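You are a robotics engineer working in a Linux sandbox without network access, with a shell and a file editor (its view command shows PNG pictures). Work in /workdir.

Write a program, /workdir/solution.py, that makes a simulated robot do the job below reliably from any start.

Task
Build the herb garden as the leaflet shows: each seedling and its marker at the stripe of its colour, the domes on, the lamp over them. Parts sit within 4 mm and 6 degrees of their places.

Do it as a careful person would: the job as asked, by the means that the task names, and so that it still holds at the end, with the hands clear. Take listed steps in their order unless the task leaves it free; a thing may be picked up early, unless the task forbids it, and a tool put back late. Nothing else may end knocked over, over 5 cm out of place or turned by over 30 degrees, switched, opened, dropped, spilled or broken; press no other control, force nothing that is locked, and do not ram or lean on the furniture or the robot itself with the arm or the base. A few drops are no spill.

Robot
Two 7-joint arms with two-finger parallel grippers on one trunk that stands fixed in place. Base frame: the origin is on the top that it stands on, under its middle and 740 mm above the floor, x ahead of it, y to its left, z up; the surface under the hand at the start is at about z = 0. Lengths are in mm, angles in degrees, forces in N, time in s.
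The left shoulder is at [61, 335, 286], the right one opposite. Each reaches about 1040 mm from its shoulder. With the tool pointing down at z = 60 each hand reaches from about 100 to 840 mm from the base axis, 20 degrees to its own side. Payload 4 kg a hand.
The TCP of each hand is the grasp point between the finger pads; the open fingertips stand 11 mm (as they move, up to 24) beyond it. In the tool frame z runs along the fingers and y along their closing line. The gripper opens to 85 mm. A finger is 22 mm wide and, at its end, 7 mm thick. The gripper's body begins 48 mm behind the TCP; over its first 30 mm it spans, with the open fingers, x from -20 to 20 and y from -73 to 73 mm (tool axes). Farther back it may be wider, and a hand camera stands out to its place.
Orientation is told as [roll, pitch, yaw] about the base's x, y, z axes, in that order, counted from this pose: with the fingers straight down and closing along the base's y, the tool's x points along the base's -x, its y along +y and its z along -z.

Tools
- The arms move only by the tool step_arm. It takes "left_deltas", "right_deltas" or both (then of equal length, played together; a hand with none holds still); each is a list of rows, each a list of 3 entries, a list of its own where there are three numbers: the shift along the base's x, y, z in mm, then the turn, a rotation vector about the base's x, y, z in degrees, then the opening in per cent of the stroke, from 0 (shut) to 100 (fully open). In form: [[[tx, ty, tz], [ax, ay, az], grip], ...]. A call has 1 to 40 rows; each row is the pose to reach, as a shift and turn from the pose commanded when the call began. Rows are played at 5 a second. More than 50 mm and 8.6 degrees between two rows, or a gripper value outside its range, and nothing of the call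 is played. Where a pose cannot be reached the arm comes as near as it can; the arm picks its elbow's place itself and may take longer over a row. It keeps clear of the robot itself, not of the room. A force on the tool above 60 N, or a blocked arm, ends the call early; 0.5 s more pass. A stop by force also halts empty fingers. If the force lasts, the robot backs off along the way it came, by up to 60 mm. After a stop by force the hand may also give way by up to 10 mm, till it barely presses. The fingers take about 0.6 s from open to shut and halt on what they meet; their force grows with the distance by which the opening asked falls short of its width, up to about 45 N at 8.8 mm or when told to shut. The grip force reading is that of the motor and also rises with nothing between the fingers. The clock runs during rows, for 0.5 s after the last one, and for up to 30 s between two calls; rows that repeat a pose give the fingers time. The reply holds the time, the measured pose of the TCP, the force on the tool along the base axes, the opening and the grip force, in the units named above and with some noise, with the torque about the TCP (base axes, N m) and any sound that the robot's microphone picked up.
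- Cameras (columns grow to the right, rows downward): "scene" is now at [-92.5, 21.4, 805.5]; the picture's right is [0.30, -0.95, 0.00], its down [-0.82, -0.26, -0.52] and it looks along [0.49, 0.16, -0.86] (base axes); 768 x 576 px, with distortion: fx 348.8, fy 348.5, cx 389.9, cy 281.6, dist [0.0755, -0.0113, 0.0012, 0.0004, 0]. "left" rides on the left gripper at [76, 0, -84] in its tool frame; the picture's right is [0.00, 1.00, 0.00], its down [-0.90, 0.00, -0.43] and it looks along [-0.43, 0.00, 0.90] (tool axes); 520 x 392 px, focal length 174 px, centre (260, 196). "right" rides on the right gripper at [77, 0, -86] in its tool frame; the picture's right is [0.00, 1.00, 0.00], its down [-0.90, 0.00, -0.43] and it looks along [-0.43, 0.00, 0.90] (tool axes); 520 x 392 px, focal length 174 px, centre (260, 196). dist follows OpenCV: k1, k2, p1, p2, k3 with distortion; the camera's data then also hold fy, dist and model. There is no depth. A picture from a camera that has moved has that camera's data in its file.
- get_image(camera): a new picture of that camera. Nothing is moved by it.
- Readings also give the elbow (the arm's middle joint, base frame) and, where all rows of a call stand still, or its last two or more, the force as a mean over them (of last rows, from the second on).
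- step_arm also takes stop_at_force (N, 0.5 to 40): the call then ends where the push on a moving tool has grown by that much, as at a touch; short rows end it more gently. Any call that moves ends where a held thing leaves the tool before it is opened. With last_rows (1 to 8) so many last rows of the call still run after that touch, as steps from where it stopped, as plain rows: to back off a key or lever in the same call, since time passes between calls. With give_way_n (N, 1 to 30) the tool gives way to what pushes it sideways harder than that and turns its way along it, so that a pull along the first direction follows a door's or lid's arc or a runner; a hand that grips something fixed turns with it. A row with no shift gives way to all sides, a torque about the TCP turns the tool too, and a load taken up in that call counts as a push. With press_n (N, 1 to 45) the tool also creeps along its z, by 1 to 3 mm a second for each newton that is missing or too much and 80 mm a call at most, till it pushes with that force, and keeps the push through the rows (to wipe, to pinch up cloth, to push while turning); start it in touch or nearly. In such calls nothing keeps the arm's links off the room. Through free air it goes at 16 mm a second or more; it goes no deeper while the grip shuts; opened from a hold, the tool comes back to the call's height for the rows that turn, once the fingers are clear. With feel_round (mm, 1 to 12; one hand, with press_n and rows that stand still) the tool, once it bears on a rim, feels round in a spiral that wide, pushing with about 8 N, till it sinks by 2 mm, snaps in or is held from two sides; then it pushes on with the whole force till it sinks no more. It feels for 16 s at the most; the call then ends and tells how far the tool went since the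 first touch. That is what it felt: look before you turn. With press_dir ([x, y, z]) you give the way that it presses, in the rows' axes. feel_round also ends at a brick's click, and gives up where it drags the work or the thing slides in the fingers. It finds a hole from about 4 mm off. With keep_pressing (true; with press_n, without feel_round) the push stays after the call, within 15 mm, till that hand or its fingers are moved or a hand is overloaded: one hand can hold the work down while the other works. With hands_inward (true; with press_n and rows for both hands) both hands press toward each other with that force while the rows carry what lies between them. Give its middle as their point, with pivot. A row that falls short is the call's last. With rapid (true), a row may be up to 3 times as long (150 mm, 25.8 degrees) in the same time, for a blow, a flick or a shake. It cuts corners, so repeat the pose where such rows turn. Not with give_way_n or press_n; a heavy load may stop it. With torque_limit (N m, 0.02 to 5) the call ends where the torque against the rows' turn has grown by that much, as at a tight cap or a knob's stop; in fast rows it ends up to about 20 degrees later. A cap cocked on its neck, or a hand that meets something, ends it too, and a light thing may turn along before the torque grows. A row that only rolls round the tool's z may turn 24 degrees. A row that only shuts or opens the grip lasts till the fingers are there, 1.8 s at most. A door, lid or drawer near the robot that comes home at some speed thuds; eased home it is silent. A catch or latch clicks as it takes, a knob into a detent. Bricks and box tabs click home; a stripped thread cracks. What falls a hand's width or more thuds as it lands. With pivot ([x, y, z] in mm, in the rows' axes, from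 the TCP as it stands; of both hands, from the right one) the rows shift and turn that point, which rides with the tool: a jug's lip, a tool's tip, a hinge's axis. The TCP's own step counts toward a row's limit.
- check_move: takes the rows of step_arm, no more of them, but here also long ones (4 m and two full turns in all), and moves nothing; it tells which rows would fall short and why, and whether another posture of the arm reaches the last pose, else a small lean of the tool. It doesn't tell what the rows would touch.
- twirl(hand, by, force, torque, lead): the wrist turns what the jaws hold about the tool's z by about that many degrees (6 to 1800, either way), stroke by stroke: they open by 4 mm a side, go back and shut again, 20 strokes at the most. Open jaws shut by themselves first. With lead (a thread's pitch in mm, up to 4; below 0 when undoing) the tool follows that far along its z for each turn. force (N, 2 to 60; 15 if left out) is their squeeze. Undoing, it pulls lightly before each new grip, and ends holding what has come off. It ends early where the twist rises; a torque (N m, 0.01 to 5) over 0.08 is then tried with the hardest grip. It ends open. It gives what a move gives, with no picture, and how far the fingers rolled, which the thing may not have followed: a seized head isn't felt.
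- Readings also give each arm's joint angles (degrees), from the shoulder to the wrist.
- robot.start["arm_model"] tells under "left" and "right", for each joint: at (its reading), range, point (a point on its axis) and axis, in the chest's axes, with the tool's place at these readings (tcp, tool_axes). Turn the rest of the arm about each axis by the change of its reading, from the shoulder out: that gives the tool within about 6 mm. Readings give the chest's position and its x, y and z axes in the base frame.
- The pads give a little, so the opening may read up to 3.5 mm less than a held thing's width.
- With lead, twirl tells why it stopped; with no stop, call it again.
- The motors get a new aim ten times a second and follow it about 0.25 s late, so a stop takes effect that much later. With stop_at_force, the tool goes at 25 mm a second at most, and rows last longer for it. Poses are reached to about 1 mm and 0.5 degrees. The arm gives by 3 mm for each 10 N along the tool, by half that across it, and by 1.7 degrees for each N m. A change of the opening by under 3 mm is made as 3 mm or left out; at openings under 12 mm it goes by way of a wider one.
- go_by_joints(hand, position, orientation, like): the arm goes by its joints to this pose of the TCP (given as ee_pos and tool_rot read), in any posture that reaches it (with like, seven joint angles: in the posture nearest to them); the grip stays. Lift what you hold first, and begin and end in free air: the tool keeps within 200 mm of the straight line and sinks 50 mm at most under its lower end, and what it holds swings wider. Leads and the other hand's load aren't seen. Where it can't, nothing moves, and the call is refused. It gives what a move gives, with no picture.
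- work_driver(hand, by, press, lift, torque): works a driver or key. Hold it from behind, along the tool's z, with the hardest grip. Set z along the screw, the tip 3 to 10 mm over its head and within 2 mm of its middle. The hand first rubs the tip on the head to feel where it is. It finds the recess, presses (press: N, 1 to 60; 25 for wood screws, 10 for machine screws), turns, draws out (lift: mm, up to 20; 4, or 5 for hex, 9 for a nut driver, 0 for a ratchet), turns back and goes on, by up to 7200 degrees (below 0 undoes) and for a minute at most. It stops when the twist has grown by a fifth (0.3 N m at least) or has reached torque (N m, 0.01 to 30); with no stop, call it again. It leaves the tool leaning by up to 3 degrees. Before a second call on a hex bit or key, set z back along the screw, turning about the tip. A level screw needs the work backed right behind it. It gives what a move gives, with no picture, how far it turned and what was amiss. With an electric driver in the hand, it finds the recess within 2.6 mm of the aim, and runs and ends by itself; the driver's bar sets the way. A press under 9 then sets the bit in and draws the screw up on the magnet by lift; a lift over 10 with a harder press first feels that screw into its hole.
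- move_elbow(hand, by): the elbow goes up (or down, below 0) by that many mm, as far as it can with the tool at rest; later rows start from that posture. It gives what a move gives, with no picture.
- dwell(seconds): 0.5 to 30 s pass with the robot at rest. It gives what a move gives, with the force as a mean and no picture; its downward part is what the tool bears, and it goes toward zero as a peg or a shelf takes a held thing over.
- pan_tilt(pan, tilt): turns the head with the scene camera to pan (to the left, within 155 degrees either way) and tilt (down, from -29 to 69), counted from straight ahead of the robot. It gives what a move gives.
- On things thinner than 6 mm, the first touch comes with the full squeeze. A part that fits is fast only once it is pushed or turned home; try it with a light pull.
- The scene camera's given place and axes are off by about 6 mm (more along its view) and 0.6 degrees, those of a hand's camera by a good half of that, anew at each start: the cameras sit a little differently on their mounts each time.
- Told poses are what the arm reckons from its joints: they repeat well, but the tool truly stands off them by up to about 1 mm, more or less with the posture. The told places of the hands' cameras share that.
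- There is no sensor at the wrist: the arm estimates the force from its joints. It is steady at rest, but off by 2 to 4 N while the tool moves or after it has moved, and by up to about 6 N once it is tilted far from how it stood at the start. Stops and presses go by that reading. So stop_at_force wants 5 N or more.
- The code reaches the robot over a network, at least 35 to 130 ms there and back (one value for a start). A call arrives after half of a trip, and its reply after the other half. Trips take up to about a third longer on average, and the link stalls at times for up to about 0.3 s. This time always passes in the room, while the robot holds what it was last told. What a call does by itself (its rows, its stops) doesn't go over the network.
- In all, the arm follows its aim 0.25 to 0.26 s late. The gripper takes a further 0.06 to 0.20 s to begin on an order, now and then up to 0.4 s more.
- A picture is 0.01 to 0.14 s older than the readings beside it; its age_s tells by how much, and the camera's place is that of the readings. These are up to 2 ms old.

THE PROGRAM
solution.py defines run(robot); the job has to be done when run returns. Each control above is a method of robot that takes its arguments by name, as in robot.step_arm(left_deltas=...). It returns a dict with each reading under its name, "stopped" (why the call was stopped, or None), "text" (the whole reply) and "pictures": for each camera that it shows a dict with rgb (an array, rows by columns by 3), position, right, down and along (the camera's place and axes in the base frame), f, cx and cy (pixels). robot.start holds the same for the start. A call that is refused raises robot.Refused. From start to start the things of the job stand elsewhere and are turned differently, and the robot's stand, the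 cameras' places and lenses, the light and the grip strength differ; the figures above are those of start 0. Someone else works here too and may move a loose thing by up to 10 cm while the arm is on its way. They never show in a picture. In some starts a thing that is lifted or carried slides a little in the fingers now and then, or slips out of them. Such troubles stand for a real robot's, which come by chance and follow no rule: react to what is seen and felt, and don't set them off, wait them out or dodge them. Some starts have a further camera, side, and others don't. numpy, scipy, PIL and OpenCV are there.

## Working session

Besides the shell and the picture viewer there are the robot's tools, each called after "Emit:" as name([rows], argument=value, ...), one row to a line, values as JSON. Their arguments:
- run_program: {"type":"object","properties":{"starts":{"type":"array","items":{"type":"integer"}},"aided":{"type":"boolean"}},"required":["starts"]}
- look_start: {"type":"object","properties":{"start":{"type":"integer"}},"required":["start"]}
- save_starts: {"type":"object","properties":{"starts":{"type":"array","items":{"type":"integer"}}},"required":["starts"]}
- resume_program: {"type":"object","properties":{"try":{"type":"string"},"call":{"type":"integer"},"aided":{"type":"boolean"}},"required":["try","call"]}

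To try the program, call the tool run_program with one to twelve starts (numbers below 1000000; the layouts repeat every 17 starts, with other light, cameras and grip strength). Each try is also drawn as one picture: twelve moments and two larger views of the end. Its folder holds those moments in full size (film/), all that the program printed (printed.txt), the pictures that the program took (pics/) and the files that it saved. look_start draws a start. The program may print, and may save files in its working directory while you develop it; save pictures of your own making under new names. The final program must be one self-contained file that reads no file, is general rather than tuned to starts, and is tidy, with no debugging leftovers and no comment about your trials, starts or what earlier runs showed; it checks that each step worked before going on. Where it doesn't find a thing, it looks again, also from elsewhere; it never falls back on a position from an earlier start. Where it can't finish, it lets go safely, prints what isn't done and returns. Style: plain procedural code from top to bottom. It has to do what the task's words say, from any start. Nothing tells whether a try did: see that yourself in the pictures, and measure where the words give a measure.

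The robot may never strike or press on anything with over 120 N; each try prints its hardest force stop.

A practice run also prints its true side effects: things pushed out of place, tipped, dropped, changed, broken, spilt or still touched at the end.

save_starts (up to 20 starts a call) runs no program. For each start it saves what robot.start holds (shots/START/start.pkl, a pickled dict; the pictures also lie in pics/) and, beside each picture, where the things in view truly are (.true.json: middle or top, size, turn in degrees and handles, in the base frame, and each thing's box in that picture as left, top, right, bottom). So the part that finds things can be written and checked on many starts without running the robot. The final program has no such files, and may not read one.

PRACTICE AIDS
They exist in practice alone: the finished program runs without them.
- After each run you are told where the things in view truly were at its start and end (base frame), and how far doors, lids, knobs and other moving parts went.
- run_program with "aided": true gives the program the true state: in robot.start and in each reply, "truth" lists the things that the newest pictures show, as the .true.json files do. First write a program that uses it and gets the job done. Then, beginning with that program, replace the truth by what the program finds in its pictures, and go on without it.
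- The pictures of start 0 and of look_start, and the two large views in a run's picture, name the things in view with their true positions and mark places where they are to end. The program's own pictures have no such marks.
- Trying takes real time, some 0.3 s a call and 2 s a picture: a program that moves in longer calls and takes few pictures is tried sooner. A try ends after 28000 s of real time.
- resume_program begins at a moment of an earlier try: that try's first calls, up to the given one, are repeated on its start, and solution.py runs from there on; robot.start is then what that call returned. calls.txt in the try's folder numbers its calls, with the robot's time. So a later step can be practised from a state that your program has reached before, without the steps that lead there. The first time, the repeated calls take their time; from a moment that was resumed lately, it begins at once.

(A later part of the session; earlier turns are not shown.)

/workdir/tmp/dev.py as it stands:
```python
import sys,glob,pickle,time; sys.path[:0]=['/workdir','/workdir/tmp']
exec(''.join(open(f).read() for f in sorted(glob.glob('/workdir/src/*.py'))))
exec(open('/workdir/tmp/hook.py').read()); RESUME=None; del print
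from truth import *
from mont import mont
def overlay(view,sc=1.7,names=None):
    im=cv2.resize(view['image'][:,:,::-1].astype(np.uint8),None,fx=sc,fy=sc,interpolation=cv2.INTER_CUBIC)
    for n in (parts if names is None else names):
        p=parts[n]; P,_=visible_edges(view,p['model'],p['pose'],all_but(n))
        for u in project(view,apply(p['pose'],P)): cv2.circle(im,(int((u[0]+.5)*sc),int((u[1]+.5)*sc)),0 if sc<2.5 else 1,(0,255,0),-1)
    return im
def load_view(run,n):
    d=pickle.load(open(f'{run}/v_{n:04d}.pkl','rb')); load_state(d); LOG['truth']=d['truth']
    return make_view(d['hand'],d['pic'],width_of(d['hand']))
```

```bash
cd /workdir; sed -n 195,420p src/f_job.py
```

```text
            spin = pose(yaw=(bearing(stance[2]) - 90) * (is_round(name) and not upright(stance)))
            part.update(pose=found @ spin, stance=stance @ spin)
            return True
    return False


def find(name, seats):
    """Look for a part, first where it was and then all over the table; returns the view that shows it."""
    settle(root(name))
    views, last = [], np.r_[parts[name]["pose"][:2, 3], 30.]
    fallen = name not in ("tank", "rack") and parts[name]["on"] is None
    for point in [last, last] + hiding_places(last):
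        view = look_at(point, 300., earlier=views[-1:])
        if view:
            views.append(view)
            if (in_a_seat(view, name, seats) or track_down(view, name)) if fallen else spot(view, name):
                parts[name]["lost"] = False
                return view
    raise RuntimeError(f"the {name} is nowhere to be seen")


def measure_load(view):
    """Update the pose of the part in the fingers, where it may have slid; false if the view speaks against it."""
    hand, name = view["hand"], load(view["hand"])
    part, grip = parts[name], view["tool"] @ pose(z=fingertip(width_of(hand)) - 8)
    narrowing = (width_of(hand) + 0.7) / part["width"] if kind_of(name) in SQUEEZE else 1.
    squeeze = inverse(part["hold"]) @ np.diag([1., narrowing, 1., 1.]) @ part["hold"]
    start, best = view["tool"] @ part["hold"] @ squeeze, None
    for spread in (FIRM, SHIFTED, TURNED):
        found = fit([view], part["model"], start, spread, all_but(name), grip)
        found["hold"] = inverse(view["tool"]) @ found["pose"] @ inverse(squeeze)
        if best is None or (best["support"] < 0.75 and found["support"] > best["support"] + 0.15):
            part["hold"], best = part["hold"] if best is None else found["hold"], found
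    relocate(name, state["tool"][hand] @ best["hold"])
    return best["support"] > 0.35 or best["count"] < 12


# ---------------------------------------------------------------- choosing a grasp

# Where the fingertips meet a standing part, its width there and the sides on which the camera may stand.
ALL_ROUND = range(0, 360, 15)
GRIPS = {
    "float": [((0, 0, 60), 7., ALL_ROUND)],
    "deck": [((x, -34, 8), 6., (90, 270)) for x in (40, -40)],
    "pot": [((0, 0, 42.5), 47., ALL_ROUND)],
    "seedling": [((0, 0, 49), 38., ALL_ROUND)],
    "marker": [((0, 0, 29), 4., (0, 180))],
    "dome": [((0, 0, 22), 56.6, ALL_ROUND)],
    "post": [((0, 0, 142), 14., (0, 90, 180, 270))],
    "lamp": [((0, LAMP_ARM, 4), 24.8, (90,))] + [((x, 0, 4), 32., (0, 180)) for x in (32, -32)]
    + [((0, LAMP_ARM, 4), 24.8, (270,))],
}
# Where a part that has tipped over can be pinched: the point, the direction of the closing line and the width.
X, Y, Z = np.eye(3)
PINCHES = {
    "float": [((0, 0, 8), X, 25.), ((0, 0, 34), X, 7.)],
    "pot": [((0, 0, 39.5), X, 56.), ((0, 0, 26), Z, 52.)],
    "seedling": [((0, 0, 44), X, 38.)],
    "marker": [((0, 0, 31), X, 34.), ((0, 0, 9), X, 14.), ((0, 0, 5), Y, 3.), ((0, 0, 42), Y, 4.)]
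    + [((0, 0, 36), unit(side * X + slope * Z), width) for slope, width in ((0.4, 42.), (0.9, 44.)) for side in (-1, 1)]
    + [((0, 0, 25), Z, 50.)],
    "dome": [((0, 0, 22), X, 56.6)],
    "post": [((0, 0, z), axis, 14.) for z in (85, 40, 150) for axis in (X, Y)],
    "lamp": [((x, 0, 12.5), axis, width) for axis, width in ((Y, 32.), (Z, 25.)) for x in (45, -45)]
    + [((0, LAMP_ARM, 12.5), X, 24.8)],
}
# How far a part goes into its place.
DEPTH = {"float": 17., "deck": 30., "pot": 38., "seedling": 48., "marker": 22., "dome": 44., "post": 37., "lamp": 20.}
LEANS = (0., 15., -15., 30., -30., 37., -37., 45., -45., 52., -52., 60.)
BEST_LEAN = {"marker": 20., "deck": -8.}    # let the camera see under the flange and past the deck
SQUEEZE = {"dome": 5., "pot": 7.}           # thin cups would turn oval in the full grip
PICK_GAPS, RELEASE_GAP = (16., 8.), 10.     # the narrow gap serves between close neighbours
DIP = (-1.9, 4.5)                           # the deck's pitch and roll as its first corner enters the tank
STANDOFF = 90.                              # from how far a hand comes in when a part changes hands
DETOUR = 12.                                # the cost of setting a part down on its way
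PATIENCE = 60.                              # seconds of thought about the stopovers toward one place


def grips(name, T):
    """The grips for a part at this pose: a cost, a frame in the part with z up, the width and the camera's sides."""
    if upright(T):
        return [(rank, pose(*point), *more) for rank, (point, *more) in enumerate(GRIPS[kind_of(name)])]
    up, found = T[2, :3], []
    spin = pose(yaw=(bearing(up) + 90) * is_round(name))
    for point, axis, width in PINCHES.get(kind_of(name), ()):
        closing, frame = spin[:3, :3] @ axis, pose(*point)
        if abs(closing @ up) < 0.5:
            ahead = unit(np.cross(closing, up))
            frame[:3, :3] = np.c_[ahead, closing, np.cross(ahead, closing)]
            headings = ALL_ROUND if is_round(name) and tilt(T) > 170 else (0, 180)
            cost = 3 + 12 * np.sqrt(len(found) / 3)
            found += [(cost - 0.3 * depth, frame @ pose(z=-depth), width, headings) for depth in (10., 5., 2.5)]
    return found


@functools.cache
def grasp_pose(width, heading, lean):
    """The tool's pose in the frame of a grip; a leaning pad meets the part near its lower corner."""
    shift = 6 * np.clip(lean / 25, -1, 1)
    rise = (11 - abs(shift)) * abs(np.sin(np.radians(lean)))
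    return pose(0., 0., rise, heading, lean) @ CAMERA_AHEAD @ pose(-shift, 0., -fingertip(width))


def grasps(name, T):
    """The costs, tool poses in the part's frame, widths and gaps of all grasps for a part at this pose."""
    rows = []
    for (cost, grip, width, headings), lean in itertools.product(grips(name, T), LEANS):
        off = abs(lean - BEST_LEAN.get(kind_of(name), 0.) * upright(T))
        cost += 0.15 * off + 0.004 * off ** 2
        rows += [(cost + PICK_GAPS[0] - gap, grip @ grasp_pose(width, heading, lean), width, gap)
                 for heading in headings for gap in PICK_GAPS]
    return [np.array(column) for column in zip(*rows)]


def effort(hand, T):
    """A cost, from the arm's posture, for coming straight down to these poses; over 100 is out of reach."""
    azimuth, radius = to_polar(hand, T)[:2]
    cost = np.maximum(strain(hand, T), strain(hand, raised(T, 90.)))
    return cost + 0.02 * np.maximum(radius - 480, 0) + 0.1 * np.maximum(abs(azimuth) - 55, 0)


def crowding(hand, T, opening, obstacles, least=0.3):
    """A cost for what stands near the way straight down to a pose; 100 where it leaves less than the least room."""
    if margins(hand, [T], opening, (), obstacles).min() < least:
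        return 100.
    spare = margins(hand, [raised(T, height) for height in (7., 35., 90., 150.)], opening, (), obstacles).min()
    return 100. if spare < least else 5 * max(0., 7. - spare)


def skyline(point):
    """The height that clears the garden near a point, and all loose parts anywhere."""
    near = norm(point[:2] - parts["tank"]["pose"][:2, 3]) < 300
    return max([85.] + [top(name) for name in parts if near and root(name) == "tank" and name != "post"])


def hover(T):
    """The pose above a grasp from which the part is looked at."""
    return raised(T, max(45., skyline(T[:3, 3]) + 40 - T[2, 3]))


def turns_of(name):
    return np.array([pose(yaw=turn) for turn in np.linspace(0., 360., ways(name), endpoint=False)])


def seatings(hand, name, seat, tools, headings):
    """The costs and the tool's poses for setting a part down, by grasp and by the part's turn in its seat."""
    ends = seat @ turns_of(name) @ tools[:, None]
    lean = 180 - tilt(ends)
    costs = effort(hand, ends) + 0.02 * lean + 0.5 * np.maximum(lean - 45, 0) + 100 * (lean > 68)
    if name == "deck":
        costs += strain(hand, seat @ pose(0., 0., 0., 0., *DIP) @ tools[:, None])
    return costs + 0.015 * abs(to_polar(hand, ends)[3] - headings[:, None]), ends


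def best_turn(hand, name, seat, grasp, width):
    """The least cost of setting a part down from one grasp, and the part's turn in its seat."""
    costs, ends = seatings(hand, name, seat, grasp[None], to_polar(hand, state["tool"][hand][None])[3])
    costs = [cost + (cost < 100 and crowding(hand, end, width + RELEASE_GAP, all_but(name), -2.))
             for cost, end in zip(costs[0], ends[0])]
    return min(costs), turns_of(name)[np.argmin(costs)]


def repeats(poses, others):
    """For each tool pose, how many of the others are nearly the same."""
    return (norm((np.reshape(others, (-1, 1, 4, 4)) - poses) @ [30., 0., 50., 1.]) < 25).sum(0)


def picks(hand, name, start):
    """The grasps of a part at this pose, with the costs of bringing a hand there."""
    costs, tools, widths, gaps = grasps(name, start)
    turn = to_polar(hand, start @ tools)[3] - to_polar(hand, state["tool"][hand])[3]
    costs += effort(hand, start @ tools) + rests(hand) + 0.01 * abs(turn) + 5 * repeats(start @ tools, state["tried"])
    return costs, tools, widths, gaps


def pairings(name, start, seat, least):
    """Ways to take a part and set it down, cheapest first by the arms' postures."""
    found = []
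    for hand in HANDS:
        costs, tools, widths, gaps = picks(hand, name, start)
        near = np.flatnonzero(costs < least)
        totals, ends = seatings(hand, name, seat, tools[near], to_polar(hand, start @ tools[near])[3])
        totals += costs[near, None]
        found += [(totals[k, turn], hand, tools[near[k]], widths[near[k]], gaps[near[k]], ends[k, turn])
                  for k, turn in np.argwhere(totals < least)]
    return sorted(found, key=rating)


def choose_grasp(name, start, seat, known, least=100.):
    """The cost, hand, grasp, width and gap that serve best at a part's start, on its way and at its seat, or None.

    known: the crowding at the poses that have been examined before.
    """
    best, dead_ends, others = None, 0, all_but(name)
    for cost, hand, grasp, width, gap, end in pairings(name, start, seat, least):
        if cost >= least or dead_ends > 5:
            break
        stops = ((start @ grasp, width + gap, parts), (end, width + RELEASE_GAP, others))
        checks = {(hand, opening, np.rint(20 * T).astype(int).tobytes()): (T, opening, obstacles)
                  for T, opening, obstacles in stops}
        for key in sorted(checks, key=lambda key: key not in known):
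            if cost < least and key not in known:
                known[key] = crowding(hand, *checks[key])
            cost += known.get(key, 0.)
        if cost < least:
            lifted, cargo = raised(start @ grasp, 70.), apply(inverse(grasp), cargo_points(name))
            if (any(routes(hand, state["rest"][hand], hover(start @ grasp), width + gap))
                    and any(routes(hand, lifted, raised(end, 70.), width, cargo, others))):
                least, best = cost, (cost, hand, grasp, width, gap)
            else:
                dead_ends += 1
    return best


def stopovers(name, near, stance):
    """Hosts and seats at which a part can be set down for a while; places on the table belong to the robot."""
    if upright(stance) and kind_of(name) in HOLDERS:
        return free_holders(name)
    footprint = apply(stance, cargo_points(name)) * [1, 1, 0] + [0., 0., 25.]
    yaws = [0.] if is_round(name) and upright(stance) else np.arange(0., 360., 45.)
    spots = sorted(itertools.product(np.arange(140., 560., 60.), np.arange(-660., 700., 60.)),
                   key=lambda spot: norm(spot - near[:2]))
    places = (pose(x, y, 0., yaw) for x, y in spots for yaw in yaws)
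    free = (("robot", place @ stance) for place in places if room(apply(place, footprint), all_but(name)).min() > 24)
    return list(itertools.islice(free, 160))
```

```bash
cd /workdir; sed -n 420,612p src/f_job.py
```

```text
def out_of_reach(name):
    """Give up a plan; a loose part is then looked at anew."""
    if parts[name]["on"] is None:
        mark_lost(name)
    raise RuntimeError("no hand can take it to its place")


def plan_move(name, host, seat):
    """The hand, grasp, width, gap, host and seat of a standing part's next move: to its place, or to a stopover."""
    start, goal, known, begun = parts[name]["pose"], parts[host]["pose"] @ seat, {}, time.process_time()
    best, target = choose_grasp(name, start, goal, known), (host, seat)
    least = best[0] - DETOUR if best else 200.
    for number, (stop, place) in enumerate(stopovers(name, (2 * start[:3, 3] + goal[:3, 3]) / 3, np.eye(4))):
        if least < 12 + number / 3 or time.process_time() > begun + PATIENCE:
            break
        there = parts[stop]["pose"] @ place
        second = choose_grasp(name, there, goal, known, min(least - 3, 100.))
        first = second and choose_grasp(name, start, there, known, min(least - second[0], 100.))
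        if first:
            least, best, target = first[0] + second[0], first, (stop, place)
    return best[1:] + target if best else out_of_reach(name)


def fingers_apart(grasp, width, other_grasp, opening):
    """The least room between a hand that holds a part and an open one that comes or goes, by their grasps."""
    boxes = np.sort(sum(finger_spans(width), HAND_BODY))
    points = np.vstack([apply(inverse(grasp) @ other_grasp @ pose(z=-back), hand_points(opening)[:, :3])
                        for back in (0., 25., 50.)])[:, None]
    return np.maximum(boxes[..., 0] - points, points - boxes[..., 1]).max(2).min()


def takeovers(name, taker, pinch, span, goal):
    """The costs, grasps, widths and gaps with which a hand can take a part out of a pinch and set it down."""
    costs, tools, widths, gaps = grasps(name, np.eye(4))
    costs += np.minimum(seatings(taker, name, goal, tools, 0 * costs)[0].min(1), 60.)
    for k in np.argsort(costs):
        apart = fingers_apart(pinch, span, tools[k], widths[k] + gaps[k])
        if apart > 2.5 and fingers_apart(tools[k], widths[k], pinch, span + RELEASE_GAP) > 2.5:
            onward = min(best_turn(taker, name, goal, tools[k], widths[k])[0], 100.)
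            yield costs[k] + 0.5 * onward + 3 * max(0., 7. - apart), tools[k], widths[k], gaps[k]


def plan_meeting(name, giver, pinch, span, goal):
    """The cost, the pose in which the giver holds a part out, and the other hand's grasp, width and gap; or None."""
    taker, back, plans = partner(giver), pose(z=-STANDOFF), []
    turns = np.array([pose(yaw=SIDE[taker] * yaw, pitch=lean) @ pose(yaw=spin) for yaw in range(40, 150, 25)
                      for lean in range(15, 130, 15) for spin in range(0, 360, 20)]) @ pose(*-pinch[:3, 3])
    spots = np.array([pose(*spot) for spot in itertools.product((340, 420, 500), (-90, 0, 90), (250, 320))])
    places, cargo = (spots[:, None] @ turns).reshape(-1, 4, 4), apply(inverse(pinch), cargo_points(name))
    for cost, grasp, width, gap in itertools.islice(takeovers(name, taker, pinch, span, goal), 16):
        for hand, tools in ((giver, places @ pinch), (taker, places @ grasp)):
            inward = -SIDE[hand] * tools[:, 1, 2]
            cost += np.maximum(strain(hand, tools), strain(hand, tools @ back)) + 200 * (inward < 0.2)
            cost += 0.003 * (180 - tilt(tools)) ** 2 + 0.02 * abs(posture(hand, tools)[0][:, [4, 6]]).sum(1)
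        plans += [(cost[k], places[k], grasp, width, gap) for k in np.argsort(cost)[:8] if cost[k] < 250]
    for cost, place, grasp, width, gap in sorted(plans, key=rating):
        offer, ready = place @ pinch, place @ grasp @ back
        spare = min(margins(giver, [offer, offer @ back], span, cargo, all_but(name)).min(),
                    margins(taker, [place @ grasp, ready], width + gap).min())
        if (spare > 15 and max(strain(giver, offer), strain(taker, ready)) < 60
                and any(routes(giver, offer @ back, state["rest"][giver], other=place @ grasp))
                and any(routes(taker, state["rest"][taker], ready, other=offer))):
            return cost, offer, grasp, width, gap
    return None


def plan_pinch(name, goal):
    """The cost, hand, grasp, width and gap for a lying part, which the other hand is to take to its goal; or None."""
    start, plans = parts[name]["pose"], []
    for hand in HANDS if grips(name, start) else ():
        free = [(cost + crowding(hand, start @ grasp, width + gap, parts), grasp, width, gap)
                for cost, grasp, width, gap in zip(*picks(hand, name, start)) if cost < 100]
        examined = []
        for cost, grasp, width, gap in sorted(free, key=rating):
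            if cost < 100 and len(examined) < 4 and not repeats(grasp, examined):
                examined.append(grasp)
                if any(routes(hand, state["rest"][hand], hover(start @ grasp), width + gap)):
                    meeting = plan_meeting(name, hand, grasp, width, goal)
                    plans.append((2 * cost + (meeting[0] if meeting else 300.), hand, grasp, width, gap))
    return min(plans, key=rating, default=None)


def plan_drag(name):
    """The hand, its pose and the shift with which shut fingertips draw a lying part into the open; or None."""
    model, start = parts[name]["model"], parts[name]["pose"]
    over = apply(start, model[0]["middle"]) + [0., 0., 100.]
    crest = over - Z * depths((over - Z)[None], over, model, start)
    footprint = apply(start, cargo_points(name)) * [1, 1, 0] + 25 * Z
    tools = np.array([pose(*crest) @ grasp_pose(0., heading, lean) for heading in ALL_ROUND for lean in LEANS])
    plans = []
    for hand, shift in itertools.product(HANDS, 55 * spokes(16)):
        rooms = [room(footprint + share * shift, all_but(name)).min() for share in np.linspace(0., 1., 6)]
        if min(rooms) > min(rooms[0], 5.) - 1 and off_table(footprint + shift).max() < -20:
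            costs = effort(hand, tools) + effort(hand, pose(*shift) @ tools) + 0.3 * abs(tilt(tools) - 155)
            costs += 2 * (25 - rooms[-1]) + 0.1 * abs(crest[0] + shift[0] - 380)
            plans += [(cost, hand, T, shift) for cost, T in zip(costs, tools) if cost < 100]
    for _, hand, T, shift in sorted(plans, key=rating)[:1500]:
        if (all(crowding(hand, displaced(T, share * shift), 0., all_but(name), 3.) < 100 for share in (0., 0.5, 1.))
                and any(routes(hand, state["rest"][hand], hover(T), 0.))):
            return hand, T, shift
    return None


# ---------------------------------------------------------------- picking up and setting in

def withdraw(hand, height):
    """Go straight up, gently at first."""
    here = state["aim"][hand]
    follow(hand, line(here, raised(here, 12.), 5.) + line(raised(here, 12.), raised(here, height), 18.))


def give_up(name, reason):
    """Break off; the part and its stack are then looked for anew."""
    parts[anchor(name)]["lost"] = True
    if name != anchor(name):
        mark_lost(name)
    raise RuntimeError(reason)


def look_again(hand, name):
    """Update a part from the camera of the hand that is about to take it."""
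    view = snapshot(hand)
    if not spot(view, name) and in_plain_view(view, anchor(name)):
        give_up(name, "it is no longer where it was")
    return view


def take_hold(name, hand, grasp, width, gap):
    """Close the fingers on a part; whether they hold it. One that has tipped over may be held anyhow."""
    slide(hand, parts[name]["pose"] @ grasp, 3.)
    set_grip(hand, width - SQUEEZE.get(kind_of(name), STROKE))
    if not holds(hand):
        follow(hand, [state["aim"][hand]] * 2)
    anyhow = parts[name]["on"] is None and not upright(parts[name]["pose"])
    if not holds(hand) or not (anyhow or -7 < width_of(hand) - width < 2.5):
        set_grip(hand, width + gap)
        return False
    off = difference(np.eye(4), inverse(state["tool"][hand]) @ parts[name]["pose"] @ grasp)
    hold = twist(off * [1, 0, 1, 0, 1, 0]) @ inverse(grasp)
    parts[name].update(on=hand, pose=state["tool"][hand] @ hold, hold=hold, width=max(width, width_of(hand)))
    return True


def pick_up(name, hand, grasp, width, gap):
    """Look at a part from above, take it with this grasp and lift it."""
    planned = parts[name]["pose"] @ grasp
    state["tried"].append(planned)
    state["grip"][hand] = min(100., 100 * (width + gap) / STROKE)
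    travel(hand, hover(planned))
    review(look_again(hand, name), planned[:3, 3])
    goal = parts[name]["pose"] @ grasp
    if norm(difference(planned, goal)) > 12 or margins(hand, [goal], width + gap).min() < -1:
        raise RuntimeError("it, or something beside it, is not where it was first seen")
    slide(hand, raised(goal, state["tool"][hand][2, 3] - goal[2, 3]))
    if creep(hand, raised(goal, 4.)):
        withdraw(hand, 60.)
        give_up(name, "the fingers met something on the way down")
    look_again(hand, name)
    if norm(difference(goal, parts[name]["pose"] @ grasp)[:3]) > 6:
        raise RuntimeError("it is not between the fingers")
    if not take_hold(name, hand, grasp, width, gap):
        give_up(name, "the fingers did not get hold of it")
    withdraw(hand, 60.)


def drag_clear(name, hand, start, shift):
    """Press on a lying part with shut fingertips and draw it along the table."""
    state["grip"][hand] = 0.
    travel(hand, hover(start))
    slide(hand, raised(start, 25.), 15.)
    creep(hand, raised(start, -6.), 2.5, 6.)
    mark_lost(name)
    creep(hand, raised(state["aim"][hand], -2.5), 1.25, 12.)
    creep(hand, displaced(state["aim"][hand], shift), 5., 15.)
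    withdraw(hand, 70.)


def hand_over(giver, goal):
    """Pass a part that was taken up lying to the other hand, which grasps it as if it stood; returns that hand."""
    name, taker = load(giver), partner(giver)
    if not measure_load(snapshot(giver)):
        raise RuntimeError("it does not sit in the fingers as it should")
    meeting = plan_meeting(name, giver, inverse(held(giver)), width_of(giver), goal)
    if meeting is None:
        raise RuntimeError("the other hand cannot take it over from this hold")
    _, offer, grasp, width, gap = meeting
    travel(giver, offer)
    measure_load(snapshot(giver))
    state["grip"][taker] = min(100., 100 * (width + gap) / STROKE)
    ready, loose = parts[name]["pose"] @ grasp @ pose(z=-STANDOFF), width_of(giver) + RELEASE_GAP
    go(taker, ready)
```

```bash
cd /workdir; ls runs/031_start224 | head -30; grep -n -i "pot" runs/031_start224/log.txt | head -8; ls runs/031_start224/*.txt runs/031_start224/*.json 2>/dev/null; cat tmp/dry.py
```

```text
calls.txt
film
film.png
log.txt
pics
printed.txt
s_deck.pkl
s_float.pkl
s_pot_1.pkl
s_pot_2.pkl
solution.py
v_0003.pkl
v_0004.pkl
v_0006.pkl
v_0008.pkl
v_0010.pkl
v_0012.pkl
v_0015.pkl
v_0017.pkl
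v_0019.pkl
v_0021.pkl
v_0023.pkl
v_0026.pkl
v_0031.pkl
v_0034.pkl
v_0037.pkl
v_0043.pkl
v_0046.pkl
v_0051.pkl
v_0054.pkl
52:    mounts [[-2.64, 1.8, -4.12, -0.4, 0.22, 0.19], [-0.8, 1.24, 4.94, -0.11, -0.1, -0.36]] {'robot': ([0.0, 0.0], 0.0, 0), 'tank': ([310.9, -224.5], 67.0, 17), 'deck': ([240.0, 152.7], -34.1, 15), 'full rack': ([458.7, 94.3], -104.2, 15), 'lamp': ([481.6, -210.6], -93.2, 16), 'pot 1': ([211.9, -454.5], 5.4, 11), 'pot 2': ([211.9, -454.4], 3.5, 11), 'pot 3': ([251.0, -575.4], 15.1, 9), 'dome 1': ([535.4, -552.3], -5.3, 7), 'dome 2': ([479.5, -407.9], 4.9, 10), 'dome 3': ([518.7, -715.5], -33.2, 5), 'float': ([480.2, -36.6], 6.1, 13), 'basil seedling': ([304.5, -490.4], -10.8, 10), 'thyme seedling': ([389.9, -583.8], 3.9, 9), 'chives seedling': ([316.4, -429.3], -6.0, 12)}
142:== pot 1 call 100 t 198 wall 429
143:    grasp pot 1 c9 right [-39, 279, 66, 0, 15, 0] at [1, -1, 66] w47+16 0.2s
148:    rec pot 1 sp0.8 m0.74 s0.74 n116 d[-0.1, 0.3, -0.2, -0.0, -0.0, -0.0]
149:    rec pot 1 sp3.0 m0.74 s0.74 n118 d[-0.2, 0.3, -0.3, -0.0, 0.0, -0.0]
151:    rec pot 1 sp0.8 m0.74 s0.74 n117 d[-0.0, 0.0, -0.2, -0.0, -0.0, 0.0]
152:    rec pot 1 sp3.0 m0.74 s0.74 n115 d[-0.1, 0.1, -0.3, 0.0, -0.0, 0.0]
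153:    rec pot 2 sp0.8 m0.81 s0.81 n171 d[-0.3, 0.3, -0.4, -0.0, -0.0, -0.0]
runs/031_start224/calls.txt
runs/031_start224/log.txt
runs/031_start224/printed.txt
# dry run of the planner with perfect motion and no pictures
exec(open('/workdir/tmp/dev.py').read())
import builtins
print=builtins.print
class Mock:
    class Refused(Exception): pass
    def __init__(s): s.t=0; s.rows=0
    def reply(s,**k):
        r=dict(state['reply']); r['stopped']=None; r['t']=s.t
        for h in HANDS:
            T=k.get(h,state['tool'][h]); r[h+'_ee_pos']=T[:3,3].tolist()
            r[h+'_tool_rot']=Rotation.from_matrix((T@TOLD_DOWN)[:3,:3]).as_euler('xyz',degrees=True).tolist()
            r[h+'_elbow']=posture(h,T)[1].tolist()
            w=state['grip'][h]*STROKE/100
            r[h+'_grip_width']=max(w,s.w.get(h,0)) if w<s.w.get(h,0) else w
        return r
    w={}
    def step_arm(s,**k):
        h='left' if 'left_deltas' in k else 'right'; s.t+=.2*len(k[h+'_deltas'])+.7
        return s.reply(**{h:state['aim'][h]})
    def go_by_joints(s,hand,position,orientation,like):
        return s.reply(**{hand:pose(*position,*orientation[::-1])@TOLD_DOWN})
def dry_setup(f):
    d=pickle.load(open(f,'rb')); load_state(d); state['robot']=Mock(); Mock.w={}; state['tried']=[]
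    bare = ndimage.binary_opening(state["bare"].reshape(GRID_SHAPE)[:, :, 0], iterations=2)
    labels, count = ndimage.label(ndimage.binary_dilation(bare, iterations=3))
    state["table"] = table_sides(GRID_CORNER[:2] + CELL * np.argwhere(bare & (labels == 1 + np.argmax(np.bincount(labels.ravel())[1:]))))
    return d
def snapshot(hand): return dict(hand=hand)
def spot(view,name): return True
def review(*a): pass
def measure_load(v): return True
def sits(*a): return True
def holds(h): return True
def lower_home(hand,host,seat,depth,attempt): slide(hand,over_seat(hand,host,seat,0.)); return True
def in_plain_view(*a): return True
def take_hold(name,hand,grasp,width,gap,f=take_hold):
    Mock.w[hand]=width; return f(name,hand,grasp,width,gap)
def recognise(*a): return dict(merit=0.)
def dry(run,only=None):
    d=dry_setup(run+'/s_float.pkl')
    if 'rest' not in state:
        state['rest']={h:from_polar(h,[0,330,340,0,0,0]) for h in HANDS}
    for h in HANDS: choose_rest(h)
    print(run,'rest',[to_polar(h,state['rest'][h])[0].round() for h in HANDS])
    for n,h,t in leaflet(d['herbs']):
        if not _install(n,h,t): print('FAILED',n); break
    print('  sim',round(state['robot'].t))
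if __name__=='__main__' and len(sys.argv)>1 and sys.argv[0].endswith('dry.py'):
    for r in sys.argv[1:]: dry(r)
```

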